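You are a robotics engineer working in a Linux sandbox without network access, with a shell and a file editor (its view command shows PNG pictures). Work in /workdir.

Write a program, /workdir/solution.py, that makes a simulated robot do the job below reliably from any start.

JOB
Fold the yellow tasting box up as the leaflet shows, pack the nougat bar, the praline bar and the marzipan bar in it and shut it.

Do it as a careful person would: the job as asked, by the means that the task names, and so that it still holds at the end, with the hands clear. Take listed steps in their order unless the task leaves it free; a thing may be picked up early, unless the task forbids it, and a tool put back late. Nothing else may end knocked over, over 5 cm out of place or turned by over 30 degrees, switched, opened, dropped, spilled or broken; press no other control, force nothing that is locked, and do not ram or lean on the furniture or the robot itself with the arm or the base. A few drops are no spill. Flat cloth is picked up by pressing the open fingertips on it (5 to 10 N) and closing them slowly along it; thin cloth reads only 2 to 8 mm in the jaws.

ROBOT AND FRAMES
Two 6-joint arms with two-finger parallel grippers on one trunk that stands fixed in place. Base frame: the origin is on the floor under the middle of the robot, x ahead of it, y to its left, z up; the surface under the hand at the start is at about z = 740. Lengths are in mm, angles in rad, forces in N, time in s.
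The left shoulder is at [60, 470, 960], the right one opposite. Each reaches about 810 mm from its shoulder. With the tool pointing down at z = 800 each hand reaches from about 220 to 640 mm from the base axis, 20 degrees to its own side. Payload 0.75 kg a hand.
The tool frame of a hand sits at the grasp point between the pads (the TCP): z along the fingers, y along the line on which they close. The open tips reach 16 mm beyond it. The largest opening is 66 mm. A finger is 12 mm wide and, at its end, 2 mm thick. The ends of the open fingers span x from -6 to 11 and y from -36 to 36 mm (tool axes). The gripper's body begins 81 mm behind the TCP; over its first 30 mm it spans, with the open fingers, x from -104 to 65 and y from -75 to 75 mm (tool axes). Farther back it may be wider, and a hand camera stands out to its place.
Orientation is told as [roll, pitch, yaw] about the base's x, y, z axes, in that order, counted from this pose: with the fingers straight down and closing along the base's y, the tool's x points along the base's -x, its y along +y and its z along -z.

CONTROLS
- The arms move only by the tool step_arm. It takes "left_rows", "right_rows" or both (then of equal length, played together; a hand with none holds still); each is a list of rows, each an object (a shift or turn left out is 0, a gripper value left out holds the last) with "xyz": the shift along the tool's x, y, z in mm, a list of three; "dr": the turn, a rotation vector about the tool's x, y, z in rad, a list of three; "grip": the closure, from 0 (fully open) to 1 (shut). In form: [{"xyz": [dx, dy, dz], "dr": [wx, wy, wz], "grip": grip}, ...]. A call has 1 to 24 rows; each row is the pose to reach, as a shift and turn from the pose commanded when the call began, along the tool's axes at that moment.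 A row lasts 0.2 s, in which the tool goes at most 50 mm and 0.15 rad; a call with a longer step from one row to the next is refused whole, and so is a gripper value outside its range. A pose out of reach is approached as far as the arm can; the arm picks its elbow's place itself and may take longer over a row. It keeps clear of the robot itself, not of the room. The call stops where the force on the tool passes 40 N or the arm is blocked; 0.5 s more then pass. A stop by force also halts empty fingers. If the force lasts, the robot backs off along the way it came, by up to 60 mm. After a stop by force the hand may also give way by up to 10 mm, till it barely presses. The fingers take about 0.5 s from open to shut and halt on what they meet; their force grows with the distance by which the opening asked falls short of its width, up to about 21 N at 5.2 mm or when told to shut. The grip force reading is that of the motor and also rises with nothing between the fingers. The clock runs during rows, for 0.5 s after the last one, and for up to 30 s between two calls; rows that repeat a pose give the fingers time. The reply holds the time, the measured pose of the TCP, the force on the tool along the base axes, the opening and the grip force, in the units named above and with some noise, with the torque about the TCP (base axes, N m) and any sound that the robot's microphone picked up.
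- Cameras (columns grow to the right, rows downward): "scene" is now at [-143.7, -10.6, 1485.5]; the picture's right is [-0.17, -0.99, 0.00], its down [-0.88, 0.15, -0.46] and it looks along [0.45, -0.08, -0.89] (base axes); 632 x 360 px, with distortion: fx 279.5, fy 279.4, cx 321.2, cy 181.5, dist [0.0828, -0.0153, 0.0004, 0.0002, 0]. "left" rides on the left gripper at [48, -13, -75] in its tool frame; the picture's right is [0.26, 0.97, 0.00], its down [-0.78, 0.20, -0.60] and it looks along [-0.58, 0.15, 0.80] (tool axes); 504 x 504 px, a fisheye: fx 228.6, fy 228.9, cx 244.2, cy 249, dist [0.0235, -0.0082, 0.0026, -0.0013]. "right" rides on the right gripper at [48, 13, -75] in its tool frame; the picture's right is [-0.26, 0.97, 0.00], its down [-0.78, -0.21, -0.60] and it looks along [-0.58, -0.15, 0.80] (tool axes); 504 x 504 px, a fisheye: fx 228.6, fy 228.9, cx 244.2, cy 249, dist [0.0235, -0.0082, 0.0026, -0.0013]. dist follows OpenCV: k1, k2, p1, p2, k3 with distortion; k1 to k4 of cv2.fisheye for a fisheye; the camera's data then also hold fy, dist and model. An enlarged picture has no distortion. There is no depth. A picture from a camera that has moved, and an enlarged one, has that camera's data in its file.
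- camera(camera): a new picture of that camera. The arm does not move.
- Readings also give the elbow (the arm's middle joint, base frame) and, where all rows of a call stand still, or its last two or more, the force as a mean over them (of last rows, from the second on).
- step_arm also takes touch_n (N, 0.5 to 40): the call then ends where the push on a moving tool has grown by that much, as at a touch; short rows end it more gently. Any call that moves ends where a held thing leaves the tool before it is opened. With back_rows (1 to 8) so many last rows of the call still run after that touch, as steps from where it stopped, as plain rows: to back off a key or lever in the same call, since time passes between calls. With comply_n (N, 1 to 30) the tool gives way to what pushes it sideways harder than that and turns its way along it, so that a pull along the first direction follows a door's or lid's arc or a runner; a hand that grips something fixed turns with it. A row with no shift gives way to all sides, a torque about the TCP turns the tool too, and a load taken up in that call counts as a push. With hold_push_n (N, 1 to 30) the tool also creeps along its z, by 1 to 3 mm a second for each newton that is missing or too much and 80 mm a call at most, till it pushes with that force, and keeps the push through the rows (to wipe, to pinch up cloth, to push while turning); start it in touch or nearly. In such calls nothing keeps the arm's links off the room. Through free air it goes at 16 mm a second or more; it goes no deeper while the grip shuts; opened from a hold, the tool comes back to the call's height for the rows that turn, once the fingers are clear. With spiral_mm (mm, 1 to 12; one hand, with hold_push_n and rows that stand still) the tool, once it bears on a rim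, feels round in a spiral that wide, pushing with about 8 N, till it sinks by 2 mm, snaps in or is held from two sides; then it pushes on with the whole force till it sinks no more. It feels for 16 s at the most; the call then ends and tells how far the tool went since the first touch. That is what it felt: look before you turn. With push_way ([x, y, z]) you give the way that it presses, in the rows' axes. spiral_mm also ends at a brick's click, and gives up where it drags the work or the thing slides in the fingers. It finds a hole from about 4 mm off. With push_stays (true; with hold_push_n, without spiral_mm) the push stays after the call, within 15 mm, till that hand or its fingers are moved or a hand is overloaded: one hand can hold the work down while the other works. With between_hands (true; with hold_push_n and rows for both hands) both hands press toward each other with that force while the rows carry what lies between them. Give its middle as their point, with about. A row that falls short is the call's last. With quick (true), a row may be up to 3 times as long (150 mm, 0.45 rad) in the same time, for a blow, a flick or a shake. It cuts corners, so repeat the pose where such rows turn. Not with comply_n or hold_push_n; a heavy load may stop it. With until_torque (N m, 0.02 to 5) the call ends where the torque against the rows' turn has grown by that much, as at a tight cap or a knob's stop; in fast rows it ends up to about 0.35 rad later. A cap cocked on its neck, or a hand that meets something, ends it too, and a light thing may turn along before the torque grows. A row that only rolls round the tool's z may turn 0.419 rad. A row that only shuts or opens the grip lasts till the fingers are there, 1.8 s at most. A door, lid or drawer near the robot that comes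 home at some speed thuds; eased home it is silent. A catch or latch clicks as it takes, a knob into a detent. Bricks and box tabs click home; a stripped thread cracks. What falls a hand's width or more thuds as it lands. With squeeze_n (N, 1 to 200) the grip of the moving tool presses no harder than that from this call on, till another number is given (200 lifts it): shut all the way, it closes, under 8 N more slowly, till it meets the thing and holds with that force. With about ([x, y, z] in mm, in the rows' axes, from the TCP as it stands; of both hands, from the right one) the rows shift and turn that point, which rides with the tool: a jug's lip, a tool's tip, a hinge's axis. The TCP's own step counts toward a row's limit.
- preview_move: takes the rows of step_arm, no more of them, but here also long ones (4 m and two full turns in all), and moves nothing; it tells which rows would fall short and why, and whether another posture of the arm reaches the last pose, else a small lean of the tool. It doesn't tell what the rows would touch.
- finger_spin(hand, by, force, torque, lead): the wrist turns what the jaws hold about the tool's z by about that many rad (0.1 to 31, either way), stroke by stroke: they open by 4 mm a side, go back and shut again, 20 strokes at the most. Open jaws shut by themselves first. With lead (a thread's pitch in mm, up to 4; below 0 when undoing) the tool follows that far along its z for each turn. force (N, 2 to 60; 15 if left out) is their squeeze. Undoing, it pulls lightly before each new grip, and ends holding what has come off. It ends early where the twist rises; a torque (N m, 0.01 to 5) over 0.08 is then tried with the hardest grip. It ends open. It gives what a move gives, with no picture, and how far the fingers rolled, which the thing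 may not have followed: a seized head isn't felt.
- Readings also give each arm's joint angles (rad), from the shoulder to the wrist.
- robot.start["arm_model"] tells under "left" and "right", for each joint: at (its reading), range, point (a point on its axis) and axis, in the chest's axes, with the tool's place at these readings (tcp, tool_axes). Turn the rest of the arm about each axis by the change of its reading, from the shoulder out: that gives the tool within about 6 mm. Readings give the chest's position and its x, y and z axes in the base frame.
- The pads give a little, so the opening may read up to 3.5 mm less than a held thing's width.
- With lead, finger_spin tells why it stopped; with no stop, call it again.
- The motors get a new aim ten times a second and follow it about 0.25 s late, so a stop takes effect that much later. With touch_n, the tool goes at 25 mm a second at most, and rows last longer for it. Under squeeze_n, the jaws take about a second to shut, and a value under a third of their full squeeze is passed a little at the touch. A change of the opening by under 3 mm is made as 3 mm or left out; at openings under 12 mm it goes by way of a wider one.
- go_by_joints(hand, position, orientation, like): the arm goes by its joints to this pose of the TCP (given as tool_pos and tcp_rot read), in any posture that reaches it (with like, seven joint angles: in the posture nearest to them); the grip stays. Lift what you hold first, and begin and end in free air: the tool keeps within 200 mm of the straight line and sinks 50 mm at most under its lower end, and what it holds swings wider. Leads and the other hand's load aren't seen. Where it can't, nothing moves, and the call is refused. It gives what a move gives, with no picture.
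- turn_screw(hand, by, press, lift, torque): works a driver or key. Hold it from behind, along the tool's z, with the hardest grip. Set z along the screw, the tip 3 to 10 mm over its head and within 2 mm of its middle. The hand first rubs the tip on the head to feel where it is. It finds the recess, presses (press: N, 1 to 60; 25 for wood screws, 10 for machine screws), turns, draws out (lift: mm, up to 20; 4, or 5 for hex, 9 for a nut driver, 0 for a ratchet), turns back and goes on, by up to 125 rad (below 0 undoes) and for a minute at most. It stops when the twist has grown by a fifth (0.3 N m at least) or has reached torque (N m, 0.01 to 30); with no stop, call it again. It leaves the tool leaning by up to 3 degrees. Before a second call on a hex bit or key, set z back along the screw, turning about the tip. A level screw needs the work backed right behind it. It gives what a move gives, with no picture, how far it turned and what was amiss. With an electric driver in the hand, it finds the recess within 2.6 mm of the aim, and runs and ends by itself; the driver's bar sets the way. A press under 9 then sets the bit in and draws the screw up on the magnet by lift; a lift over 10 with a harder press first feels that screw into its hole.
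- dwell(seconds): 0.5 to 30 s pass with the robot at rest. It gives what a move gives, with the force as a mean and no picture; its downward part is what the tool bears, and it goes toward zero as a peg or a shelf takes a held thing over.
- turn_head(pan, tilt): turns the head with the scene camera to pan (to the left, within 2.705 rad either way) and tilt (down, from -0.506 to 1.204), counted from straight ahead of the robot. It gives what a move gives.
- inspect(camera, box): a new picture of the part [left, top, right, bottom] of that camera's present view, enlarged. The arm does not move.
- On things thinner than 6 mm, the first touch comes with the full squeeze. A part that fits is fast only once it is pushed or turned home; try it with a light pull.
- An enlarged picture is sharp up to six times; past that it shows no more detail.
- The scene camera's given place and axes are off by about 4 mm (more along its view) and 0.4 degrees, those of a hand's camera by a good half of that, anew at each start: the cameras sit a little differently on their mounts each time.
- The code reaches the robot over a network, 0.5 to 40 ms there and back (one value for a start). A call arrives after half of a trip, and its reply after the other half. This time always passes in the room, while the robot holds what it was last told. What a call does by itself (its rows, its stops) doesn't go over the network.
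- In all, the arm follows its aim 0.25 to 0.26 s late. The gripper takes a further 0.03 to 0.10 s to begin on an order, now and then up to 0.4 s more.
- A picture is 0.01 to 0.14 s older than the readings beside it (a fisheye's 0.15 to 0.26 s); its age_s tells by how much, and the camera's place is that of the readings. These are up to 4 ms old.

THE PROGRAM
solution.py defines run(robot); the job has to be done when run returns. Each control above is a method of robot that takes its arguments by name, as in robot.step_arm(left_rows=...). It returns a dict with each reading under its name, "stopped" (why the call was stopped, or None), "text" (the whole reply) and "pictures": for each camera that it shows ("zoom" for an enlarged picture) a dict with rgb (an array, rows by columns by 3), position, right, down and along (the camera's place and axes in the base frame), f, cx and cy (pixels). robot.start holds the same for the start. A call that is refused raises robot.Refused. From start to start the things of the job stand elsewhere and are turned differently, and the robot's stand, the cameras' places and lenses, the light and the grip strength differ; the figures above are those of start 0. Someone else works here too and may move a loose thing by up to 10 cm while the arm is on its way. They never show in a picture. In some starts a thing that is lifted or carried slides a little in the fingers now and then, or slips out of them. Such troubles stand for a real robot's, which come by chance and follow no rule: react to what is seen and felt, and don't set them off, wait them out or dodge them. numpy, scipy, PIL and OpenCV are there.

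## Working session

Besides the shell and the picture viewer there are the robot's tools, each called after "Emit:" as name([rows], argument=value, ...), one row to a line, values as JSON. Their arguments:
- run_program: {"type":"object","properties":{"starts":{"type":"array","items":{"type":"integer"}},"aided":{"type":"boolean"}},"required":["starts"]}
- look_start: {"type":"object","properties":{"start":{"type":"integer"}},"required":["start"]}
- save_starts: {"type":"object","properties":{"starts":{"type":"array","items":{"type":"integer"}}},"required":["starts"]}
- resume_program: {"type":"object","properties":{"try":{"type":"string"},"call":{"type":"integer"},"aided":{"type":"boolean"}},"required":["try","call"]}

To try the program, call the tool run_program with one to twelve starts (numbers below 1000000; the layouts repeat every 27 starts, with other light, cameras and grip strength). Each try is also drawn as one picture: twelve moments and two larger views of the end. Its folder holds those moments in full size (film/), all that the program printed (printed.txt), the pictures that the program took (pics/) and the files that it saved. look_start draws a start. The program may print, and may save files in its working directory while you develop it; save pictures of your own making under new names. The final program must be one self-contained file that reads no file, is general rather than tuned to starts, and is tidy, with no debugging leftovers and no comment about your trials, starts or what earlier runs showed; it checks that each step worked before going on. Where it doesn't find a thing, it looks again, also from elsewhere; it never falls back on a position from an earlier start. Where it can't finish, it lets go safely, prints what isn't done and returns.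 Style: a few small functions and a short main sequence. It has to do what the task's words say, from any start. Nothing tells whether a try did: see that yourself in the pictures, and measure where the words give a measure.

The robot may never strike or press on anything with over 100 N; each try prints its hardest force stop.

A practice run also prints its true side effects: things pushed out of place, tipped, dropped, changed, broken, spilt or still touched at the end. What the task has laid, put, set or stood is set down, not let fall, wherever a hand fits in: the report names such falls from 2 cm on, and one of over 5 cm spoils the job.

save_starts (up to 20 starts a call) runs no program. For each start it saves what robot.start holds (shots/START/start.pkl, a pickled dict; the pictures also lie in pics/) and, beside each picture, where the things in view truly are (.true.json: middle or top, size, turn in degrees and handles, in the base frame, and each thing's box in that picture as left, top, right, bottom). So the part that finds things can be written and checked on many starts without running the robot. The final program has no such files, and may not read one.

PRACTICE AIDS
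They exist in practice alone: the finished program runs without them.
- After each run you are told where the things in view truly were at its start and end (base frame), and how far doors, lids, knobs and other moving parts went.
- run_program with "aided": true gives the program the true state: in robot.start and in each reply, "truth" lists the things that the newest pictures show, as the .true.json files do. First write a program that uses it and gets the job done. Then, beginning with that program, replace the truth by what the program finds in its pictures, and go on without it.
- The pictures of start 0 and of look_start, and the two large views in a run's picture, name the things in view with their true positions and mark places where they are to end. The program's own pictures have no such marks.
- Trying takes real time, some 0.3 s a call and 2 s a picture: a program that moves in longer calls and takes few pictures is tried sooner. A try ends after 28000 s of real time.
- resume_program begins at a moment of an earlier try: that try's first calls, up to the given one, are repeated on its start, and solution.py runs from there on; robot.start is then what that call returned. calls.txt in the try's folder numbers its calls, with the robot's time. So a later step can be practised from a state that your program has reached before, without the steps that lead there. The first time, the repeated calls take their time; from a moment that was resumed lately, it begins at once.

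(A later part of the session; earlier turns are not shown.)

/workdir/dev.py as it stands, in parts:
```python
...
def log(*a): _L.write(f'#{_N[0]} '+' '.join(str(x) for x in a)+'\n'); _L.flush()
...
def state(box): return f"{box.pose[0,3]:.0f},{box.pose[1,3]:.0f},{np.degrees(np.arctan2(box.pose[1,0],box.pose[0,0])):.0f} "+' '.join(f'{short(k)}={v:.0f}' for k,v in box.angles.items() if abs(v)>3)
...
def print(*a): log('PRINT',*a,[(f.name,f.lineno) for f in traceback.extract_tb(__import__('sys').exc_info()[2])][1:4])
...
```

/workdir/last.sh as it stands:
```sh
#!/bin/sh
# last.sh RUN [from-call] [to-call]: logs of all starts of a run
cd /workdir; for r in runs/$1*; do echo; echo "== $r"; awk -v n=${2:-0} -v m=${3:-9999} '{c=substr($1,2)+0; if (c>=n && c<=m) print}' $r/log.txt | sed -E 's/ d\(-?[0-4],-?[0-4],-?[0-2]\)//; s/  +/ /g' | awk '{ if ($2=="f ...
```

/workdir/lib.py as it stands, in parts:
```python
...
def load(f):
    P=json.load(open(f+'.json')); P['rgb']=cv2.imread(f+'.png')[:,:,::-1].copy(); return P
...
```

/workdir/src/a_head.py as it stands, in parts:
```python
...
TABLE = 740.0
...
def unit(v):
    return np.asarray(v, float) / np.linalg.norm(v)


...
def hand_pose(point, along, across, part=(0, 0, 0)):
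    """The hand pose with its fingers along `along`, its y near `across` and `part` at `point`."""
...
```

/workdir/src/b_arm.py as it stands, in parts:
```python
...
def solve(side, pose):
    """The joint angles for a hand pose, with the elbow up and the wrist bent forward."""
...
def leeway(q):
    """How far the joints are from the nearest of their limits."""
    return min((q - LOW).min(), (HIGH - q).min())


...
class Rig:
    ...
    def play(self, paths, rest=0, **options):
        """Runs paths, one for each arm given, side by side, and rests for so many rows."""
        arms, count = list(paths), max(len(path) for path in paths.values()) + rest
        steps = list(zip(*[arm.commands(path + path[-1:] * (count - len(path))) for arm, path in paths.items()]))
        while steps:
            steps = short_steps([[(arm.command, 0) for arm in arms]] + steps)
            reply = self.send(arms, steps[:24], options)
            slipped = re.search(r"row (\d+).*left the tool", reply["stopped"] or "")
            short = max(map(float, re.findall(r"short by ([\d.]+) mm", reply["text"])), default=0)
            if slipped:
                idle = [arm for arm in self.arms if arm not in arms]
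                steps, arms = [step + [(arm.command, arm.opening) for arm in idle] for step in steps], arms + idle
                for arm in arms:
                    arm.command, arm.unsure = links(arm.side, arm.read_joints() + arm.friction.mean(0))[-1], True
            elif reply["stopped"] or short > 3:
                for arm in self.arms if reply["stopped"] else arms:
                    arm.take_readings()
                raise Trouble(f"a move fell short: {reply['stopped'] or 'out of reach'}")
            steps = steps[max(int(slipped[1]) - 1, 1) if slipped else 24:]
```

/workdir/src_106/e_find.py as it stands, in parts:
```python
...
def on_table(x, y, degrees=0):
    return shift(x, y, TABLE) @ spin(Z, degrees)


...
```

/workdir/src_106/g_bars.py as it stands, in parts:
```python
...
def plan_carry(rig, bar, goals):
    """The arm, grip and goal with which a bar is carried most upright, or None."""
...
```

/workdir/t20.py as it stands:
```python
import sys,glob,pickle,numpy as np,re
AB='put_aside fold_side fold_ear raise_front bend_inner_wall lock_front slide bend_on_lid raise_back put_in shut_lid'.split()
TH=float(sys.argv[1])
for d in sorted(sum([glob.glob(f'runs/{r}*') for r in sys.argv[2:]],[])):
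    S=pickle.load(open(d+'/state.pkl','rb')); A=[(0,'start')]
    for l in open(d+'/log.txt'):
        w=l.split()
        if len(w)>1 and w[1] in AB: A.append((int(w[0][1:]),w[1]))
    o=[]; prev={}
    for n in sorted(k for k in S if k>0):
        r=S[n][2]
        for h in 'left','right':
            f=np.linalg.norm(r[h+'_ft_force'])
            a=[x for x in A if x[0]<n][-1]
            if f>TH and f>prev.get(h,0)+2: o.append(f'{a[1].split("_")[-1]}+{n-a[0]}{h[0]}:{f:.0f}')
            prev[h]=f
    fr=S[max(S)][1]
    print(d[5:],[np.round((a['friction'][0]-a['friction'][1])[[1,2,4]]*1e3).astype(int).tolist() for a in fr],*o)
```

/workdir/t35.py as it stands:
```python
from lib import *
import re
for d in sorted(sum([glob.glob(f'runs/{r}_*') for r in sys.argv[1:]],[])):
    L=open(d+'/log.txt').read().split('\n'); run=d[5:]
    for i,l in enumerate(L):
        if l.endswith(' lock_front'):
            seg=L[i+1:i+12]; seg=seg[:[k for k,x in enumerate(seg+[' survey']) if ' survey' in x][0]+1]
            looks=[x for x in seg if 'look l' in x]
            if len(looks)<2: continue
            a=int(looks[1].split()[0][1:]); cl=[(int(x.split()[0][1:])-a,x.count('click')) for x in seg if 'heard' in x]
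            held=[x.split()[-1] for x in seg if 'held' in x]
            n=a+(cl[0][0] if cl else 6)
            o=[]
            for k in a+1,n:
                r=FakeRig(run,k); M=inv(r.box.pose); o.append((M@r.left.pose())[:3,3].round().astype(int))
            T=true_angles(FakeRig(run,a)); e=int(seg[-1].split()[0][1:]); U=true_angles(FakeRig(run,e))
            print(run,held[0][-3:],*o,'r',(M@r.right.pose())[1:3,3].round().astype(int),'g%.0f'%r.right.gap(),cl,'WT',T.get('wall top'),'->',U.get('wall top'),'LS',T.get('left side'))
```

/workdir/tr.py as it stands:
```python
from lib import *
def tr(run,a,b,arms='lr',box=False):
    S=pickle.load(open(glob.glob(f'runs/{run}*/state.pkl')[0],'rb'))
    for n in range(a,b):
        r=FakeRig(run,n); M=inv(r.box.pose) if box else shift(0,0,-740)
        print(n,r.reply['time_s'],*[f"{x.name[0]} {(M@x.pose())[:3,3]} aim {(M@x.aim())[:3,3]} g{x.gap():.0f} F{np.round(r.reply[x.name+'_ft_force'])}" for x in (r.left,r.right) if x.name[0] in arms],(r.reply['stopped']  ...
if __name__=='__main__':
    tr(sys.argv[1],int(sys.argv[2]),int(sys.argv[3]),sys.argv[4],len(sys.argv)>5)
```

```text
truly, at the start (base frame, mm): yellow tasting box middle [481.0, -64.0, 741.0], turned 8.0 degrees; nougat bar middle [436.0, -302.0, 750.0], turned -175.0 degrees; yellow tasting box inside top [481.0, -62.0, 743.0], turned 8.0 degrees; praline bar middle [579.0, -334.0, 750.0], turned 95.0 degrees; marzipan bar middle [396.0, 315.0, 750.0], turned -136.0 degrees; yellow tasting box left front ear middle [394.0, -158.0, 741.0], turned to 0.0 degrees (shut 90.0, open 0.0); yellow tasting box left lid wing middle [369.0, 80.0, 741.0], turned to 0.0 degrees (shut 90.0, open 0.0); yellow tasting box left back ear middle [371.0, 1.0, 741.0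], turned to 0.0 degrees (shut 90.0, open 0.0); yellow tasting box left side middle [382.0, -78.0, 741.0], turned to 0.0 degrees (shut 90.0, open 0.0); yellow tasting box lid middle [459.0, 90.0, 741.0], turned to -0.0 degrees (shut 90.0, open 0.0); yellow tasting box inner wall middle [499.0, -186.0, 741.0], turned to 0.0 degrees (shut 90.0, open 0.0); yellow tasting box wall top middle [496.0, -165.0, 741.0], turned to -0.0 degrees (shut 90.0, open 0.0); yellow tasting box front wall middle [493.0, -143.0, 741.0], turned to -0.0 degrees (shut 90.0, open 0.0); yellow tasting box back wall middle [470.0, 16.0, 741.0], turned to -0.0 degrees (shut 90.0, open 0.0); yellow tasting box lid flap middle [449.0, 160.0, 741.0], turned to 0.0 degrees (shut 90.0, open 0.0); yellow tasting box right lid wing middle [548.0, 106.0, 741.0], turned to 0.0 degrees (shut 90.0, open 0.0)
truly, at the end (base frame, mm): yellow tasting box middle [373.0, -58.0, 741.0], turned 2.0 degrees; yellow tasting box inside top [373.0, -57.0, 743.0], turned 2.0 degrees; yellow tasting box wall top middle [375.0, -117.0, 779.0], turned to 83.7 degrees (shut 90.0, open 0.0); yellow tasting box front wall middle [375.0, -120.0, 760.0], turned to 89.2 degrees (shut 90.0, open 0.0); yellow tasting box inner wall middle [375.0, -113.0, 761.0], turned to 95.1 degrees (shut 90.0, open 0.0); yellow tasting box lid flap middle [375.0, -109.0, 759.0], turned to 84.0 degrees (shut 90.0, open 0.0); yellow tasting box left side middle [291.0, -62.0, 760.0], turned to 89.5 degrees (shut 90.0, open 0.0); yellow tasting box left lid wing middle [298.0, -57.0, 762.0], turned to 100.2 degrees (shut 90.0, open 0.0); yellow tasting box lid middle [373.0, -52.0, 776.0], turned to 95.4 degrees (shut 90.0, open 0.0); yellow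 tasting box right side middle [454.0, -55.0, 760.0], turned to 89.5 degrees (shut 90.0, open 0.0)
truly, parts that move: yellow tasting box left front ear turns from 90 (shut) to 0 (open) degrees: 0 at the start, -8.1 to 150.9 on the way, 89.4 at the end; yellow tasting box left lid wing turns from 90 (shut) to 0 (open) degrees: 0 at the start, -0.1 to 171 on the way, 100.2 at the end; yellow tasting box left back ear turns from 90 (shut) to 0 (open) degrees: 0 at the start, -8.1 to 150.8 on the way, 89.2 at the end; yellow tasting box left side turns from 90 (shut) to 0 (open) degrees: 0 at the start, -0.1 to 137.9 on the way, 89.5 at the end; yellow tasting box lid turns from 90 (shut) to 0 (open) degrees: -0 at the start, -0.2 to 95.4 on the way, 95.4 at the end; yellow tasting box inner wall turns from 90 (shut) to 0 (open) degrees: 0 at the start, 0 to 125.9 on the way, 95.1 at the end; yellow tasting box wall top turns from 90 (shut) to 0 (open) degrees: -0 at the start, -0 to 83.7 on the way, 83.7 at the end; yellow tasting box front wall turns from 90 (shut) to 0 (open) degrees: -0 at the start, -1.7 to 91 on the way, 89.2 at the end

start 60: the program ran to its end; ended at 966 s after 597 calls; force stops 0; side effects: none; picture: runs/108_start60/film.png
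truly, at the start (base frame, mm): yellow tasting box middle [438.0, -33.0, 741.0], turned 10.0 degrees; nougat bar middle [528.0, -225.0, 750.0], turned 128.0 degrees; yellow tasting box inside top [438.0, -31.0, 743.0], turned 10.0 degrees; praline bar middle [471.0, -372.0, 750.0], turned -108.0 degrees; marzipan bar middle [472.0, 383.0, 750.0], turned 103.0 degrees; yellow tasting box left front ear middle [353.0, -129.0, 741.0], turned to 0.0 degrees (shut 90.0, open 0.0); yellow tasting box left lid wing middle [322.0, 107.0, 741.0], turned to 0.0 degrees (shut 90.0, open 0.0); yellow tasting box left back ear middle [326.0, 29.0, 741.0], turned to 0.0 degrees (shut 90.0, open 0.0); yellow tasting box left side middle [339.0, -50.0, 741.0], turned to 0.0 degrees (shut 90.0, open 0.0); yellow tasting box wall top middle [455.0, -133.0, 741.0], turned to -0.0 degrees (shut 90.0, open 0.0); yellow tasting box front wall middle [452.0, -112.0, 741.0], turned to -0.0 degrees (shut 90.0, open 0.0); yellow tasting box inner wall middle [459.0, -155.0, 741.0], turned to 0.0 degrees (shut 90.0, open 0.0); yellow tasting box lid middle [412.0, 120.0, 741.0], turned to -0.0 degrees (shut 90.0, open 0.0); yellow tasting box back wall middle [424.0, 46.0, 741.0], turned to -0.0 degrees (shut 90.0, open 0.0); yellow tasting box lid flap middle [400.0, 190.0, 741.0], turned to 0.0 degrees (shut 90.0, open 0.0); yellow tasting box right lid wing middle [500.0, 138.0, 741.0], turned to 0.0 degrees (shut 90.0, open 0.0)
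truly, at the end (base frame, mm): yellow tasting box middle [390.0, -53.0, 741.0], turned 1.0 degrees; yellow tasting box inside top [390.0, -51.0, 743.0], turned 1.0 degrees; yellow tasting box wall top middle [392.0, -111.0, 779.0], turned to 88.8 degrees (shut 90.0, open 0.0); yellow tasting box front wall middle [392.0, -115.0, 760.0], turned to 89.2 degrees (shut 90.0, open 0.0); yellow tasting box inner wall middle [391.0, -108.0, 760.0], turned to 90.1 degrees (shut 90.0, open 0.0); yellow tasting box lid flap middle [391.0, -103.0, 758.0], turned to 82.2 degrees (shut 90.0, open 0.0); yellow tasting box left side middle [308.0, -55.0, 760.0], turned to 89.8 degrees (shut 90.0, open 0.0); yellow tasting box left lid wing middle [314.0, -49.0, 762.0], turned to 94.8 degrees (shut 90.0, open 0.0); yellow tasting box lid middle [390.0, -46.0, 775.0], turned to 96.9 degrees (shut 90.0, open 0.0)
truly, parts that move: yellow tasting box left front ear turns from 90 (shut) to 0 (open) degrees: 0 at the start, -7 to 152.2 on the way, 89.5 at the end; yellow tasting box left lid wing turns from 90 (shut) to 0 (open) degrees: 0 at the start, -0.1 to 161.4 on the way, 94.8 at the end; yellow tasting box left back ear turns from 90 (shut) to 0 (open) degrees: 0 at the start, -6.9 to 148.7 on the way, 89.2 at the end; yellow tasting box left side turns from 90 (shut) to 0 (open) degrees: 0 at the start, -0.1 to 137.5 on the way, 89.8 at the end; yellow tasting box wall top turns from 90 (shut) to 0 (open) degrees: -0 at the start, -0 to 90.7 on the way, 88.8 at the end; yellow tasting box front wall turns from 90 (shut) to 0 (open) degrees: -0 at the start, -0 to 91.7 on the way, 89.2 at the end; yellow tasting box inner wall turns from 90 (shut) to 0 (open) degrees: 0 at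 the start, 0 to 125.4 on the way, 90.1 at the end; yellow tasting box lid turns from 90 (shut) to 0 (open) degrees: -0 at the start, -0.2 to 96.9 on the way, 96.9 at the end

start 63: the program ran to its end; ended at 933 s after 590 calls; force stops 0; side effects: none; picture: runs/108_start63/film.png
truly, at the start (base frame, mm): yellow tasting box middle [389.0, -120.0, 741.0], turned -88.0 degrees; nougat bar middle [434.0, -333.0, 750.0], turned 38.0 degrees; yellow tasting box inside top [391.0, -120.0, 743.0], turned -88.0 degrees; praline bar middle [618.0, -309.0, 750.0], turned 114.0 degrees; marzipan bar middle [544.0, 343.0, 750.0], turned -80.0 degrees; yellow tasting box right front ear middle [312.0, -222.0, 741.0], turned to 0.0 degrees (shut 90.0, open 0.0); yellow tasting box right side middle [393.0, -220.0, 741.0], turned to 0.0 degrees (shut 90.0, open 0.0); yellow tasting box left front ear middle [305.0, -23.0, 741.0], turned to 0.0 degrees (shut 90.0, open 0.0); yellow tasting box left side middle [386.0, -20.0, 741.0], turned to 0.0 degrees (shut 90.0, open 0.0); yellow tasting box right back ear middle [472.0, -217.0, 741.0], turned to 0.0 degrees (shut 90.0, open 0.0); yellow tasting box left back ear middle [465.0, -17.0, 741.0], turned to 0.0 degrees (shut 90.0, open 0.0); yellow tasting box front wall middle [309.0, -123.0, 741.0], turned to -0.0 degrees (shut 90.0, open 0.0); yellow tasting box wall top middle [287.0, -123.0, 741.0], turned to -0.0 degrees (shut 90.0, open 0.0); yellow tasting box inner wall middle [266.0, -124.0, 741.0], turned to -0.0 degrees (shut 90.0, open 0.0); yellow tasting box back wall middle [470.0, -117.0, 741.0], turned to -0.0 degrees (shut 90.0, open 0.0); yellow tasting box right lid wing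 middle [550.0, -205.0, 741.0], turned to 0.0 degrees (shut 90.0, open 0.0)
truly, at the end (base frame, mm): yellow tasting box middle [382.0, -53.0, 741.0], turned 1.0 degrees; yellow tasting box inside top [382.0, -52.0, 743.0], turned 1.0 degrees; yellow tasting box wall top middle [383.0, -112.0, 779.0], turned to 87.9 degrees (shut 90.0, open 0.0); yellow tasting box front wall middle [383.0, -115.0, 760.0], turned to 89.2 degrees (shut 90.0, open 0.0); yellow tasting box inner wall middle [383.0, -108.0, 761.0], turned to 91.0 degrees (shut 90.0, open 0.0); yellow tasting box lid flap middle [383.0, -104.0, 758.0], turned to 84.3 degrees (shut 90.0, open 0.0); yellow tasting box left side middle [300.0, -55.0, 760.0], turned to 89.6 degrees (shut 90.0, open 0.0); yellow tasting box left lid wing middle [305.0, -50.0, 762.0], turned to 90.1 degrees (shut 90.0, open 0.0); yellow tasting box lid middle [381.0, -47.0, 775.0], turned to 95.3 degrees (shut 90.0, open 0.0)
truly, parts that move: yellow tasting box right front ear turns from 90 (shut) to 0 (open) degrees: 0 at the start, -8.3 to 148.4 on the way, 89.5 at the end; yellow tasting box right side turns from 90 (shut) to 0 (open) degrees: 0 at the start, -0.1 to 138 on the way, 89.6 at the end; yellow tasting box left front ear turns from 90 (shut) to 0 (open) degrees: 0 at the start, -11.4 to 146.8 on the way, 89.4 at the end; yellow tasting box left side turns from 90 (shut) to 0 (open) degrees: 0 at the start, -0.1 to 139.5 on the way, 89.6 at the end; yellow tasting box right back ear turns from 90 (shut) to 0 (open) degrees: 0 at the start, -8.3 to 149.8 on the way, 89.3 at the end; yellow tasting box left back ear turns from 90 (shut) to 0 (open) degrees: 0 at the start, -11.3 to 151.2 on the way, 89.3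 at the end; yellow tasting box front wall turns from 90 (shut) to 0 (open) degrees: -0 at the start, -0 to 90.9 on the way, 89.2 at the end; yellow tasting box wall top turns from 90 (shut) to 0 (open) degrees: -0 at the start, -0 to 89.8 on the way, 87.9 at the end

start 64: the program ran to its end; ended at 906 s after 549 calls; force stops 0; side effects: none; picture: runs/108_start64/film.png
truly, at the start (base frame, mm): yellow tasting box middle [416.0, -53.0, 741.0], turned -10.0 degrees; nougat bar middle [519.0, -245.0, 750.0], turned 122.0 degrees; yellow tasting box inside top [416.0, -52.0, 743.0], turned -10.0 degrees; praline bar middle [359.0, -250.0, 750.0], turned -62.0 degrees; marzipan bar middle [400.0, 366.0, 750.0], turned -51.0 degrees; yellow tasting box left lid wing middle [353.0, 117.0, 741.0], turned to 0.0 degrees (shut 90.0, open 0.0); yellow tasting box left back ear middle [331.0, 42.0, 741.0], turned to 0.0 degrees (shut 90.0, open 0.0); yellow tasting box inner wall middle [395.0, -175.0, 741.0], turned to 0.0 degrees (shut 90.0, open 0.0); yellow tasting box wall top middle [399.0, -154.0, 741.0], turned to -0.0 degrees (shut 90.0, open 0.0); yellow tasting box front wall middle [402.0, -132.0, 741.0], turned to -0.0 degrees (shut 90.0, open 0.0); yellow tasting box lid middle [442.0, 100.0, 741.0], turned to -0.0 degrees (shut 90.0, open 0.0); yellow tasting box back wall middle [429.0, 26.0, 741.0], turned to -0.0 degrees (shut 90.0, open 0.0); yellow tasting box left front ear middle [304.0, -116.0, 741.0], turned to 0.0 degrees (shut 90.0, open 0.0); yellow tasting box left side middle [317.0, -37.0, 741.0], turned to 0.0 degrees (shut 90.0, open 0.0); yellow tasting box lid flap middle [454.0, 169.0, 741.0], turned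 to 0.0 degrees (shut 90.0, open 0.0); yellow tasting box right front ear middle [501.0, -150.0, 741.0], turned to 0.0 degrees (shut 90.0, open 0.0)
truly, at the end (base frame, mm): yellow tasting box middle [396.0, -57.0, 741.0], turned 1.0 degrees; yellow tasting box inside top [396.0, -55.0, 743.0], turned 1.0 degrees; yellow tasting box wall top middle [397.0, -116.0, 779.0], turned to 89.6 degrees (shut 90.0, open 0.0); yellow tasting box front wall middle [397.0, -119.0, 760.0], turned to 89.2 degrees (shut 90.0, open 0.0); yellow tasting box inner wall middle [397.0, -112.0, 760.0], turned to 89.3 degrees (shut 90.0, open 0.0); yellow tasting box lid flap middle [397.0, -107.0, 758.0], turned to 82.3 degrees (shut 90.0, open 0.0); yellow tasting box left side middle [315.0, -58.0, 760.0], turned to 89.8 degrees (shut 90.0, open 0.0); yellow tasting box left lid wing middle [320.0, -52.0, 762.0], turned to 93.3 degrees (shut 90.0, open 0.0); yellow tasting box lid middle [396.0, -50.0, 775.0], turned to 96.8 degrees (shut 90.0, open 0.0)
truly, parts that move: yellow tasting box left lid wing turns from 90 (shut) to 0 (open) degrees: 0 at the start, 0 to 158.7 on the way, 93.3 at the end; yellow tasting box left back ear turns from 90 (shut) to 0 (open) degrees: 0 at the start, -5.8 to 147.9 on the way, 89.5 at the end; yellow tasting box inner wall turns from 90 (shut) to 0 (open) degrees: 0 at the start, 0 to 135.4 on the way, 89.3 at the end; yellow tasting box wall top turns from 90 (shut) to 0 (open) degrees: -0 at the start, -0 to 91.4 on the way, 89.6 at the end; yellow tasting box front wall turns from 90 (shut) to 0 (open) degrees: -0 at the start, -0.2 to 92.2 on the way, 89.2 at the end; yellow tasting box lid turns from 90 (shut) to 0 (open) degrees: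 -0 at the start, -0 to 96.8 on the way, 96.8 at the end; yellow tasting box back wall turns from 90 (shut) to 0 (open) degrees: -0 at the start, -0.6 to 91 on the way, 86.4 at the end; yellow tasting box left front ear turns from 90 (shut) to 0 (open) degrees: 0 at the start, -5.8 to 149.8 on the way, 89.4 at the end

start 65: the program ran to its end; ended at 988 s after 608 calls; force stops 0; side effects: none; picture: runs/108_start65/film.png
truly, at the start (base frame, mm): yellow tasting box middle [459.0, 37.0, 741.0], turned 4.0 degrees; nougat bar middle [412.0, -248.0, 750.0], turned 65.0 degrees; yellow tasting box inside top [459.0, 38.0, 743.0], turned 4.0 degrees; praline bar middle [643.0, -95.0, 750.0], turned -19.0 degrees; marzipan bar middle [499.0, 316.0, 750.0], turned -76.0 degrees; yellow tasting box left back ear middle [353.0, 109.0, 741.0], turned to 0.0 degrees (shut 90.0, open 0.0); yellow tasting box left front ear middle [365.0, -51.0, 741.0], turned to 0.0 degrees (shut 90.0, open 0.0); yellow tasting box left lid wing middle [357.0, 188.0, 741.0], turned to 0.0 degrees (shut 90.0, open 0.0); yellow tasting box left side middle [359.0, 30.0, 741.0], turned to 0.0 degrees (shut 90.0, open 0.0); yellow tasting box back wall middle [453.0, 117.0, 741.0], turned to -0.0 degrees (shut 90.0, open 0.0); yellow tasting box inner wall middle [468.0, -87.0, 741.0], turned to 0.0 degrees (shut 90.0, open 0.0); yellow tasting box lid middle [448.0, 192.0, 741.0], turned to -0.0 degrees (shut 90.0, open 0.0); yellow tasting box wall top middle [466.0, -65.0, 741.0], turned to -0.0 degrees (shut 90.0, open 0.0); yellow tasting box front wall middle [465.0, -43.0, 741.0], turned to -0.0 degrees (shut 90.0, open 0.0); yellow tasting box lid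 flap middle [442.0, 262.0, 741.0], turned to 0.0 degrees (shut 90.0, open 0.0); yellow tasting box right back ear middle [553.0, 123.0, 741.0], turned to 0.0 degrees (shut 90.0, open 0.0)
truly, at the end (base frame, mm): yellow tasting box middle [383.0, -55.0, 741.0], turned 2.0 degrees; yellow tasting box inside top [383.0, -53.0, 743.0], turned 2.0 degrees; yellow tasting box wall top middle [385.0, -114.0, 779.0], turned to 86.7 degrees (shut 90.0, open 0.0); yellow tasting box front wall middle [385.0, -117.0, 760.0], turned to 89.2 degrees (shut 90.0, open 0.0); yellow tasting box inner wall middle [385.0, -110.0, 761.0], turned to 92.2 degrees (shut 90.0, open 0.0); yellow tasting box lid flap middle [384.0, -105.0, 759.0], turned to 82.5 degrees (shut 90.0, open 0.0); yellow tasting box left side middle [301.0, -58.0, 760.0], turned to 89.7 degrees (shut 90.0, open 0.0); yellow tasting box left lid wing middle [306.0, -52.0, 762.0], turned to 92.2 degrees (shut 90.0, open 0.0); yellow tasting box lid middle [383.0, -48.0, 776.0], turned to 96.6 degrees (shut 90.0, open 0.0)
truly, parts that move: yellow tasting box left back ear turns from 90 (shut) to 0 (open) degrees: 0 at the start, -8.5 to 147 on the way, 89.6 at the end; yellow tasting box left front ear turns from 90 (shut) to 0 (open) degrees: 0 at the start, -8.5 to 154.6 on the way, 89.4 at the end; yellow tasting box left lid wing turns from 90 (shut) to 0 (open) degrees: 0 at the start, -0.1 to 158 on the way, 92.2 at the end; yellow tasting box left side turns from 90 (shut) to 0 (open) degrees: 0 at the start, -0.1 to 138.5 on the way, 89.7 at the end; yellow tasting box back wall turns from 90 (shut) to 0 (open) degrees: -0 at the start, -0.1 to 90.8 on the way, 86.3 at the end; yellow tasting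 box inner wall turns from 90 (shut) to 0 (open) degrees: 0 at the start, 0 to 125.3 on the way, 92.2 at the end; yellow tasting box lid turns from 90 (shut) to 0 (open) degrees: -0 at the start, -0.2 to 96.6 on the way, 96.6 at the end; yellow tasting box wall top turns from 90 (shut) to 0 (open) degrees: -0 at the start, -0 to 88.5 on the way, 86.7 at the end

start 66: the program ran to its end; ended at 916 s after 567 calls; force stops 0; side effects: none; picture: runs/108_start66/film.png
truly, at the start (base frame, mm): yellow tasting box middle [445.0, 135.0, 741.0], turned 147.0 degrees; nougat bar middle [436.0, -317.0, 750.0], turned -154.0 degrees; yellow tasting box inside top [444.0, 134.0, 743.0], turned 147.0 degrees; praline bar middle [574.0, -256.0, 750.0], turned 165.0 degrees; marzipan bar middle [468.0, 396.0, 750.0], turned 25.0 degrees; yellow tasting box right side middle [361.0, 190.0, 741.0], turned to 0.0 degrees (shut 90.0, open 0.0); yellow tasting box right front ear middle [405.0, 258.0, 741.0], turned to 0.0 degrees (shut 90.0, open 0.0); yellow tasting box right back ear middle [318.0, 123.0, 741.0], turned to 0.0 degrees (shut 90.0, open 0.0); yellow tasting box front wall middle [489.0, 203.0, 741.0], turned to -0.0 degrees (shut 90.0, open 0.0); yellow tasting box back wall middle [401.0, 68.0, 741.0], turned to -0.0 degrees (shut 90.0, open 0.0); yellow tasting box wall top middle [500.0, 221.0, 741.0], turned to -0.0 degrees (shut 90.0, open 0.0); yellow tasting box inner wall middle [512.0, 239.0, 741.0], turned to 0.0 degrees (shut 90.0, open 0.0); yellow tasting box lid flap middle [321.0, -54.0, 741.0], turned to 0.0 degrees (shut 90.0, open 0.0); yellow tasting box right lid wing middle [283.0, 53.0, 741.0], turned to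 0.0 degrees (shut 90.0, open 0.0); yellow tasting box lid middle [360.0, 5.0, 741.0], turned to -0.0 degrees (shut 90.0, open 0.0); yellow tasting box left lid wing middle [434.0, -46.0, 741.0], turned to 0.0 degrees (shut 90.0, open 0.0)
truly, at the end (base frame, mm): yellow tasting box middle [385.0, -57.0, 741.0], turned 0.0 degrees; yellow tasting box inside top [385.0, -56.0, 743.0], turned 0.0 degrees; yellow tasting box wall top middle [385.0, -116.0, 779.0], turned to 83.9 degrees (shut 90.0, open 0.0); yellow tasting box front wall middle [385.0, -119.0, 760.0], turned to 89.2 degrees (shut 90.0, open 0.0); yellow tasting box inner wall middle [385.0, -112.0, 761.0], turned to 94.9 degrees (shut 90.0, open 0.0); yellow tasting box lid flap middle [385.0, -107.0, 758.0], turned to 82.2 degrees (shut 90.0, open 0.0); yellow tasting box left side middle [303.0, -58.0, 760.0], turned to 89.8 degrees (shut 90.0, open 0.0); yellow tasting box left lid wing middle [309.0, -52.0, 762.0], turned to 98.0 degrees (shut 90.0, open 0.0); yellow tasting box lid middle [384.0, -50.0, 775.0], turned to 96.9 degrees (shut 90.0, open 0.0); yellow tasting box right side middle [466.0, -57.0, 760.0], turned to 89.8 degrees (shut 90.0, open 0.0)
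truly, parts that move: yellow tasting box right side turns from 90 (shut) to 0 (open) degrees: 0 at the start, -0.1 to 136.9 on the way, 89.8 at the end; yellow tasting box right front ear turns from 90 (shut) to 0 (open) degrees: 0 at the start, -5.6 to 149.7 on the way, 89.5 at the end; yellow tasting box right back ear turns from 90 (shut) to 0 (open) degrees: 0 at the start, -5.5 to 149.6 on the way, 89.2 at the end; yellow tasting box front wall turns from 90 (shut) to 0 (open) degrees: -0 at the start, -0.1 to 92.3 on the way, 89.2 at the end; yellow tasting box back wall turns from 90 (shut) to 0 (open) degrees: -0 at the start, -0.2 to 90.7 on the way, 86.4 at the end; yellow tasting box wall top turns from 90 (shut) to 0 (open) degrees: -0 at the start, -0 to 85 on the way, 83.9 at the end; yellow tasting box inner wall turns from 90 (shut) to 0 (open) degrees: 0 at the start, 0 to 124.6 on the way, 94.9 at the end; yellow tasting box lid flap turns from 90 (shut) to 0 (open) degrees: 0 at the start, 0 to 111.7 on the way, 82.2 at the end
```

```bash
cd /workdir && cp -r src src_108; grep -H "PRINT\|EXC\|thud" runs/108_*/log.txt | sed -E "s/runs.108_start//; s/.log.txt//; s/a move fell short//" | cut -c1-260; python3 t35.py 108; grep -h -A3 "bend_inner_wall$" runs/108_*/log.txt >/dev/null; for r in runs/108_*; do grep -A5 " bend_inner_wall$" $r/log.txt | grep "look r" | tail -1 | grep -o "[FI]W=[0-9/]*" | tr '\n' ' '; echo -n "| "; done
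```

```text
35:#595 PRINT shut_lid: : stopped in row 6 (left hand): the force on the tool passed its limit at 40 N (the readings are from after the stop); the commanded pose is now the measured one [('shut_lid', 1255), ('push', 1245), ('move', 253)]
56:#493 PRINT put_in: the marzipan bar has been moved [('put_in', 1383), ('pick', 1334), ('come_over', 1315)]
57:#228 PRINT raise_front: : stopped in row 6 (right hand): the force on the tool passed its limit at 40 N (the readings are from after the stop); the commanded pose is now the measured one [('raise_front', 1091), ('_fmove', 1706), ('move', 969)]
60:#466 PRINT put_in: the nougat bar has been moved [('put_in', 1383), ('pick', 1334), ('come_over', 1315)]
60:#518 PRINT put_in: the bar is not in the hand [('put_in', 1385), ('lift_over', 1369), ('carry', 1306)]
65:#45 PRINT put_aside: the right hand cannot reach there [('put_aside', 1351), ('draw_nearer', 1328), ('move', 253)]
66:#426 PRINT put_in: the nougat bar has been moved [('put_in', 1383), ('pick', 1334), ('come_over', 1315)]
108_start31 ,4] [-40 -46  43] [-42 -47  41] r [-61  10] g9 [(5, 2)] WT 58.7 -> None LS 86.7
108_start34 ,5] [-39 -47  43] [-42 -48  41] r [-59  10] g9 [(4, 2)] WT 58.9 -> 81.0 LS 86.8
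108_start35 ,5] [-40 -46  42] [-43 -46  39] r [-60  10] g9 [(5, 2)] WT 58.6 -> None LS 86.7
108_start54 ,3] [-39 -46  43] [-42 -46  40] r [-59  10] g9 [(5, 2)] WT 58.8 -> None LS 86.7
108_start55 ,4] [-40 -47  41] [-43 -48  37] r [-61   9] g9 [(5, 2)] WT 58.6 -> None LS 86.7
108_start56 ,4] [-39 -47  43] [-41 -47  41] r [-59  10] g9 [(4, 2)] WT 59.0 -> None LS 86.8
108_start57 ,4] [-41 -48  40] [-43 -48  37] r [-60  12] g9 [(6, 2)] WT 58.5 -> None LS 86.7
108_start60 ,5] [-41 -47  44] [-41 -46  42] r [-57   8] g9 [(7, 2)] WT 58.9 -> None LS 86.8
108_start63 ,4] [-39 -47  41] [-41 -47  39] r [-58  10] g9 [(5, 2)] WT 58.4 -> 84.5 LS 86.7
108_start64 ,4] [-40 -47  43] [-43 -47  40] r [-57  10] g9 [(4, 2)] WT 58.3 -> None LS 89.1
108_start65 ,5] [-41 -46  45] [-42 -46  43] r [-60  10] g9 [(7, 2)] WT 58.8 -> 86.5 LS 86.8
108_start66 ,5] [-39 -46  45] [-41 -47  41] r [-61  10] g9 [(8, 2)] WT 59.0 -> 81.6 LS 86.8
IW=52/42 FW=41 | IW=50/42 FW=42 | IW=49 | IW=50 FW=43 | IW=52/42 FW=40 | IW=48 | IW=52/42 FW=40 | IW=50/43 FW=42 | IW=50/42 FW=43 | IW=52/42 FW=38/45 | IW=50/42 | IW=48 | 
```

```bash
cd /workdir && python3 tr.py 108_start35 591 597 lr b | cut -c1-190 | sed 's/  */ /g'; W=600 ./last.sh 108_start35 585 612; python3 tr.py 108_start57 223 229 lr b | cut -c1-190 | sed 's/  */ /g'; python3 tr.py 108_start65 41 46 r | cut -c1-190 | sed 's/  */ /g'; python3 t20.py 33 108 | head -30
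```

```text
591 950.0 l [ 5.2 278.3 81.8] aim [ 4.8 277.7 83.8] g66 F[-7. 3. 4.] r [ -3.9 -41.7 35.7] aim [ 0.5 -41. 42. ] g0 F[ 7. 1. 19.] 
592 952.3 l [ 0.6 185.7 31.2] aim [ 0. 182. 31.7] g66 F[-7. 8. 5.] r [ -4. -41.6 35.5] aim [ 0.5 -41. 42. ] g0 F[ 7. 2. 20.] 
593 956.1 l [-5.1 56. 64.9] aim [-0. 57.5 69.1] g66 F[-6. 12. 5.] r [ -4.7 -41.5 35.6] aim [ 0.5 -41. 42. ] g0 F[ 8. 0. 19.] 
594 956.1 l [-9.5 49.4 63. ] aim [-4.3 50.8 67.1] g66 F[-6. 12. 5.] r [ -4.3 -44.5 35.6] aim [ 1. -43.9 42. ] g0 F[ 8. 0. 19.] 
595 958.3 l [-3.7 41.4 52.2] aim [ 0. 36.4 50. ] g66 F[ 5. -5. 0.] r [ -3. -46.7 35.7] aim [ 1. -43.9 42. ] g0 F[-3. -2. 3.] stopped in row 6 (left hand): 
596 959.1 l [-3.7 40.9 52.5] aim [-3.7 41.4 52.2] g66 F[ 5. -6. 1.] r [ -3. -46.8 35.7] aim [ -3. -46.7 35.7] g0 F[-1. -2. 2.] 

== runs/108_start35
 | look r [0,-2,-8] 0.08 382,-54,0 WT=74/88 IW=105/91 | look l [0,6,-6] 0.01 379,-55,0 d(5,-0,1) WT=82/88 IW=97/91 | look l [-4,-4,-2] 0.02 379,-55,0 d(5,3,0) lid=42 BW=91 LBE=90 RBE=90
#595 PRINT shut_lid: a move fell short: stopped in row 6 (left hand): the force on the tool passed its limit at 40 N (the readings are from after the stop); the commanded pose is now the measured one [('shut_lid', 1255), ('push', 1245), ('move', 253)] | survey 0.10 381,-59,-1 d(5,3,1) WT=85 IW=94 lid=34/40
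#607 shut_lid | look r [1,1,0] 0.01 381,-59,-1 LBE=85 RBE=85 BW=50
223 370.8 l [-81.1 -25.6 30. ] aim [-82.4 -24.6 31. ] g24 F[0. 0. 3.] r [ -13.6 -112.9 18.7] aim [ -12. -100.1 22.7] g66 F[-10. -6. 8.] 
224 372.2 l [-82.3 -27.9 78.6] aim [-82.4 -24.6 80. ] g24 F[ 0. -0. -6.] r [ -13.6 -112.9 18.6] aim [ -12. -100.1 22.7] g66 F[-9. -5. 8.] 
225 373.9 l [-25.9 26.4 64.3] aim [-25. 25. 65.] g0 F[ 0. -1. 4.] r [ -13.6 -113. 18.6] aim [ -12. -100.1 22.7] g66 F[-10. -6. 8.] 
226 375.4 l [-26.7 26.1 5.2] aim [-25. 25. 2.] g0 F[-8. 8. 9.] r [ -13.6 -112.9 18.7] aim [ -12. -100.1 22.7] g66 F[-9. -5. 7.] 
227 377.0 l [-29.7 25.5 4.5] aim [-25. 25. 2.] g0 F[ 0. -7. 26.] r [ -13.6 -112.8 18.7] aim [ -12. -100.1 22.7] g66 F[-8. -4. 7.] 
228 378.6 l [-29.6 25.1 4.8] aim [-25. 25. 2.] g0 F[-5. 5. 3.] r [ -15.8 -112.9 17. ] aim [-12. -31.6 46.7] g66 F[ 2. 2. -0.] stopped in row 6 (right hand):
41 48.1 r [636.2 -95.5 90. ] aim [640.2 -93.7 96. ] g0 F[-12. -8. 2.] 
42 48.1 r [636.2 -95.5 90. ] aim [640.2 -93.7 96. ] g0 F[-12. -8. 2.] 
43 49.6 r [638.7 -92.2 49.4] aim [640.3 -89.3 53.3] g0 F[-8. -7. 5.] 
44 49.6 r [638.7 -92.2 49.4] aim [640.3 -89.3 53.3] g0 F[-8. -7. 5.] 
45 52.1 r [641. -81.5 23.2] aim [638.7 -81.6 18.4] g0 F[-1. -1. 11.] 
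108_start31 [[39, 15, 9], [41, 14, 7]] slide+7l:37
108_start34 [[35, 14, 10], [38, 13, 12]]
108_start35 [[38, 11, 12], [38, 15, 8]] lid+11l:38
108_start54 [[38, 13, 9], [38, 13, 10]]
108_start55 [[41, 14, 10], [38, 17, 4]] lid+13l:39
108_start56 [[43, 11, 9], [41, 11, 12]] slide+7l:36
108_start57 [[44, 7, 11], [38, 10, 10]] slide+7l:34 lid+11l:36
108_start60 [[40, 13, 6], [42, 11, 12]] slide+7l:36
108_start63 [[40, 13, 11], [38, 11, 13]]
108_start64 [[40, 17, 9], [42, 10, 10]] slide+7l:34 lid+11l:39
108_start65 [[38, 15, 11], [38, 16, 7]]
108_start66 [[37, 19, 5], [40, 14, 12]]
```

```bash
cd /workdir && cat > t39.py <<'E'
from lib import *
th=float(sys.argv[1])
for d in sorted(sum([glob.glob(f'runs/{r}_*') for r in sys.argv[2:]],[])):
    S=pickle.load(open(d+'/state.pkl','rb')); acts=[]
    for l in open(d+'/log.txt'):
        w=l.split()
        if len(w)>1 and not l.split(' ',1)[1].startswith(' ') and w[1] not in('TXT','PRINT','MARK'): acts.append((int(w[0][1:]),' '.join(w[1:5])))
    seen=set()
    for n in sorted(k for k in S if k>0):
        for nm in 'left','right':
            F=np.array(S[n][2][nm+'_ft_force']); a=[x for x in acts if x[0]<n][-1:] or [(0,'')]
            if np.linalg.norm(F)>th and (a[0],nm) not in seen:
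                seen.add((a[0],nm)); print(d[5:],n,a[0][1],'+%d'%(n-a[0][0]),nm[0],F.round(),np.round(S[n][2][nm+'_tool_pos']))
E
python3 t39.py 33 108
```

```text
108_start31 46 slide +7 l [-21.  14.  28.] [486. 147. 753.]
108_start35 618 shut_lid +11 l [-18.  30.  16.] [382. -20. 811.]
108_start55 554 shut_lid +13 l [-18.  30.  16.] [381. -20. 806.]
108_start56 56 slide +7 l [-22.  10.  27.] [462. 118. 758.]
108_start57 40 slide +7 l [-18.  11.  27.] [483. 146. 753.]
108_start57 573 shut_lid +11 l [-15.  29.  16.] [365. -11. 800.]
108_start60 49 slide +7 l [-22.  10.  27.] [485. 158. 762.]
108_start64 47 slide +7 l [-21.   7.  26.] [434. 114. 757.]
108_start64 532 shut_lid +11 l [-19.  30.  15.] [383.  -9. 803.]
```

```bash
cd /workdir && (python3 tr.py 108_start64 530 535 lr b;  python3 tr.py 108_start55 552 557 lr b; python3 tr.py 108_start57 571 575 lr b; python3 tr.py 108_start66 547 551 lr b) | cut -c1-190 | sed 's/  */ /g'; python3 t39.py 28 105 106 | grep shut_lid
```

```text
530 874.1 l [-5.8 55.2 66.3] aim [ 0. 57.5 69.1] g66 F[-8. 11. 3.] r [ -4.7 -39. 37.6] aim [ 0.2 -39.8 42. ] g0 F[ 5. -2. 21.] 
531 874.1 l [-12.4 44.9 61.4] aim [-6.6 47.1 64.1] g66 F[-8. 11. 3.] r [ -3.8 -43.5 37.6] aim [ 1. -44.3 42. ] g0 F[ 5. -2. 21.] 
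532 876.0 l [-6.2 39.6 53.2] aim [ 0. 36.4 50. ] g65 F[-19. 30. 15.] r [ -3.6 -44. 37.3] aim [ 1. -44.3 42. ] g0 F[ 4. -4. 21.] 
533 878.6 l [-3.5 36.2 48.5] aim [ 0. 36.4 50. ] g66 F[-3. 5. 5.] r [ 5. -139.2 125. ] aim [ 1. -139.3 122. ] g0 F[ 9. 4. -8.] 
534 884.0 l [-3.5 36.2 48.4] aim [ 0. 36.4 50. ] g66 F[-4. 5. 6.] r [ 1.6 -148.7 101.4] aim [ 0. -151.6 89.3] g0 F[-0. -1. -6.] 
552 895.2 l [-4.6 55.1 65.3] aim [-0. 57.5 69.1] g66 F[-7. 11. 5.] r [ -5.4 -41.3 35.7] aim [ 0.7 -40.9 42. ] g0 F[ 9. -0. 20.] 
553 895.2 l [-9.7 48.1 65.4] aim [-5.1 50.4 69.2] g66 F[-7. 11. 5.] r [ -5.1 -43.9 35.7] aim [ 1. -43.5 42. ] g0 F[ 9. -0. 20.] 
554 897.0 l [-5. 39.8 51.7] aim [ 0. 36.4 50. ] g64 F[-18. 30. 16.] r [ -4.7 -45.1 35.1] aim [ 1. -43.5 42. ] g0 F[ 7. -4. 19.] 
555 899.6 l [-2.9 36.6 46.9] aim [ 0. 36.4 50. ] g66 F[-6. 9. 5.] r [ 2.3 -138.7 119.9] aim [ 1. -138.5 122. ] g0 F[ 7. 4. -8.] 
556 905.0 l [-3. 36.6 46.6] aim [ 0. 36.4 50. ] g66 F[-6. 8. 5.] r [ 1.3 -147.5 100.6] aim [ -0. -151.6 89.3] g0 F[ 2. -1. -7.] 
571 926.0 l [-5.6 56.2 65.2] aim [ 0. 57.5 69.1] g66 F[-5. 11. 4.] r [ -5.5 -42.4 35.9] aim [ 0.3 -41.3 42. ] g0 F[ 6. -1. 20.] 
572 926.0 l [-8.6 51.5 63.4] aim [-3. 52.8 67.2] g66 F[-5. 11. 4.] r [ -4.6 -45. 35.9] aim [ 1.2 -43.8 42. ] g0 F[ 6. -1. 20.] 
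573 927.9 l [-4.2 42.1 49.9] aim [ 0. 36.4 50. ] g64 F[-15. 29. 16.] r [ -4.5 -45.6 35.4] aim [ 1.2 -43.8 42. ] g0 F[ 4. -5. 20.] 
574 930.4 l [-3.3 36.9 46.4] aim [ 0. 36.4 50. ] g66 F[-4. 10. 4.] r [ 2. -138.7 124.1] aim [ 1.2 -138.8 122. ] g0 F[ 7. 3. -6.] 
547 880.0 l [ -0.1 182.7 33.7] aim [ 0. 182. 31.7] g66 F[-7. 4. 4.] r [ -5.5 -41.5 36.2] aim [ 0.4 -41.4 42. ] g0 F[ 6. -0. 20.] 
548 883.8 l [-4.1 53.4 69. ] aim [ 0. 57.5 69.1] g66 F[-7. 11. 4.] r [ -5.8 -41.4 36.1] aim [ 0.4 -41.4 42. ] g0 F[ 7. -0. 20.] 
549 883.8 l [-9. 45.9 64. ] aim [-4.9 49.9 64.1] g66 F[-7. 11. 4.] r [ -5. -45.2 36.1] aim [ 1.2 -45.1 42. ] g0 F[ 7. -0. 20.] 
550 885.8 l [-5. 36.3 49.5] aim [ 0. 36.4 50. ] g66 F[-11. 15. 6.] r [ -5. -45.2 36. ] aim [ 1.2 -45.1 42. ] g0 F[ 7. -2. 19.] 
105_start27 515 shut_lid +11 l [-14.  23.  12.] [384. -12. 800.]
106_start40 563 shut_lid +12 l [-16.  29.  14.] [382.  -9. 810.]
```

```bash
cd /workdir && cat > t40.py <<'E'
from lib import *
for p in (643,-95),(660,-20),(690,-100),(700,0),(720,-200),(620,-60):
    b=np.array([*p,TABLE]); out=unit(b-[60,-470,TABLE]); print(p,round(np.hypot(p[0]-60,p[1]+470)),plan_carry(SimpleNamespace(left=SimpleNamespace(side=-1),right=SimpleNamespace(side=1)),on_table(*p,-19),[on_table(450,-350,y) for y in range(0,360,30)]) is not None)
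    for d in 0,40,80,120:
        print('   ',d,[(k,*np.round(solve(1,hand_pose(b-d*out+21*Z,k*out-Z,out))[[1,2,4]],2).tolist(),round(float(leeway(solve(1,hand_pose(b-d*out+21*Z,k*out-Z,out)))),2)) for k in (1.05,.8,.6)])
E
python3 t40.py
```

```text
(643, -95) 693 True
    0 [(1.05, 1.0, 1.14, 0.19, 0.07), (0.8, 1.04, 0.98, 0.44, 0.13), (0.6, 1.12, 0.75, 0.72, 0.05)]
    40 [(1.05, 0.88, 1.4, 0.05, -0.07), (0.8, 0.9, 1.28, 0.29, 0.17), (0.6, 0.94, 1.12, 0.54, 0.23)]
    80 [(1.05, 0.78, 1.61, 0.07, -0.11), (0.8, 0.79, 1.51, 0.17, 0.05), (0.6, 0.82, 1.38, 0.4, 0.28)]
    120 [(1.05, 0.7, 1.81, 0.17, -0.16), (0.8, 0.69, 1.71, 0.06, -0.06), (0.6, 0.71, 1.6, 0.29, 0.17)]
(660, -20) 750 False
    0 [(1.05, 1.28, 0.55, 0.5, -0.11), (0.8, 1.41, 0.23, 0.83, -0.24), (0.6, 1.38, 0.23, 0.99, -0.21)]
    40 [(1.05, 1.06, 1.01, 0.26, 0.11), (0.8, 1.12, 0.82, 0.53, 0.05), (0.6, 1.25, 0.49, 0.86, -0.08)]
    80 [(1.05, 0.93, 1.3, 0.11, -0.01), (0.8, 0.95, 1.16, 0.35, 0.22), (0.6, 1.01, 0.99, 0.61, 0.16)]
    120 [(1.05, 0.82, 1.53, 0.02, -0.1), (0.8, 0.83, 1.42, 0.22, 0.1), (0.6, 0.87, 1.28, 0.46, 0.3)]
(690, -100) 731 False
    0 [(1.05, 1.15, 0.82, 0.36, 0.02), (0.8, 1.25, 0.54, 0.67, -0.08), (0.6, 1.38, 0.23, 0.99, -0.21)]
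    40 [(1.05, 0.99, 1.16, 0.18, 0.06), (0.8, 1.03, 1.01, 0.43, 0.14), (0.6, 1.11, 0.78, 0.71, 0.06)]
    80 [(1.05, 0.87, 1.41, 0.04, -0.08), (0.8, 0.89, 1.29, 0.28, 0.16), (0.6, 0.93, 1.14, 0.53, 0.24)]
    120 [(1.05, 0.78, 1.63, 0.07, -0.12), (0.8, 0.78, 1.53, 0.16, 0.04), (0.6, 0.81, 1.4, 0.39, 0.27)]
(700, 0) 794 False
    0 [(1.05, 1.43, 0.23, 0.66, -0.26), (0.8, 1.4, 0.23, 0.83, -0.23), (0.6, 1.38, 0.23, 0.99, -0.21)]
    40 [(1.05, 1.32, 0.47, 0.54, -0.15), (0.8, 1.41, 0.23, 0.83, -0.24), (0.6, 1.38, 0.23, 0.99, -0.21)]
    80 [(1.05, 1.08, 0.98, 0.28, 0.09), (0.8, 1.14, 0.78, 0.55, 0.03), (0.6, 1.31, 0.38, 0.92, -0.14)]
    120 [(1.05, 0.94, 1.27, 0.12, 0.0), (0.8, 0.97, 1.14, 0.36, 0.2), (0.6, 1.03, 0.95, 0.62, 0.14)]
(720, -200) 713 False
    0 [(1.05, 1.07, 0.99, 0.27, 0.1), (0.8, 1.13, 0.79, 0.54, 0.04), (0.6, 1.29, 0.41, 0.9, -0.12)]
    40 [(1.05, 0.94, 1.28, 0.12, -0.0), (0.8, 0.96, 1.14, 0.36, 0.21), (0.6, 1.02, 0.96, 0.62, 0.15)]
    80 [(1.05, 0.83, 1.51, 0.01, -0.11), (0.8, 0.84, 1.4, 0.23, 0.11), (0.6, 0.88, 1.26, 0.47, 0.29)]
    120 [(1.05, 0.74, 1.71, 0.12, -0.15), (0.8, 0.74, 1.62, 0.11, -0.01), (0.6, 0.76, 1.5, 0.34, 0.22)]
(620, -60) 694 True
    0 [(1.05, 1.0, 1.13, 0.19, 0.07), (0.8, 1.04, 0.98, 0.45, 0.13), (0.6, 1.13, 0.74, 0.73, 0.04)]
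    40 [(1.05, 0.88, 1.39, 0.06, -0.06), (0.8, 0.9, 1.27, 0.29, 0.17), (0.6, 0.95, 1.11, 0.54, 0.22)]
    80 [(1.05, 0.79, 1.61, 0.06, -0.11), (0.8, 0.79, 1.51, 0.17, 0.05), (0.6, 0.82, 1.38, 0.41, 0.29)]
    120 [(1.05, 0.7, 1.8, 0.17, -0.16), (0.8, 0.7, 1.71, 0.06, -0.06), (0.6, 0.71, 1.6, 0.29, 0.17)]
```

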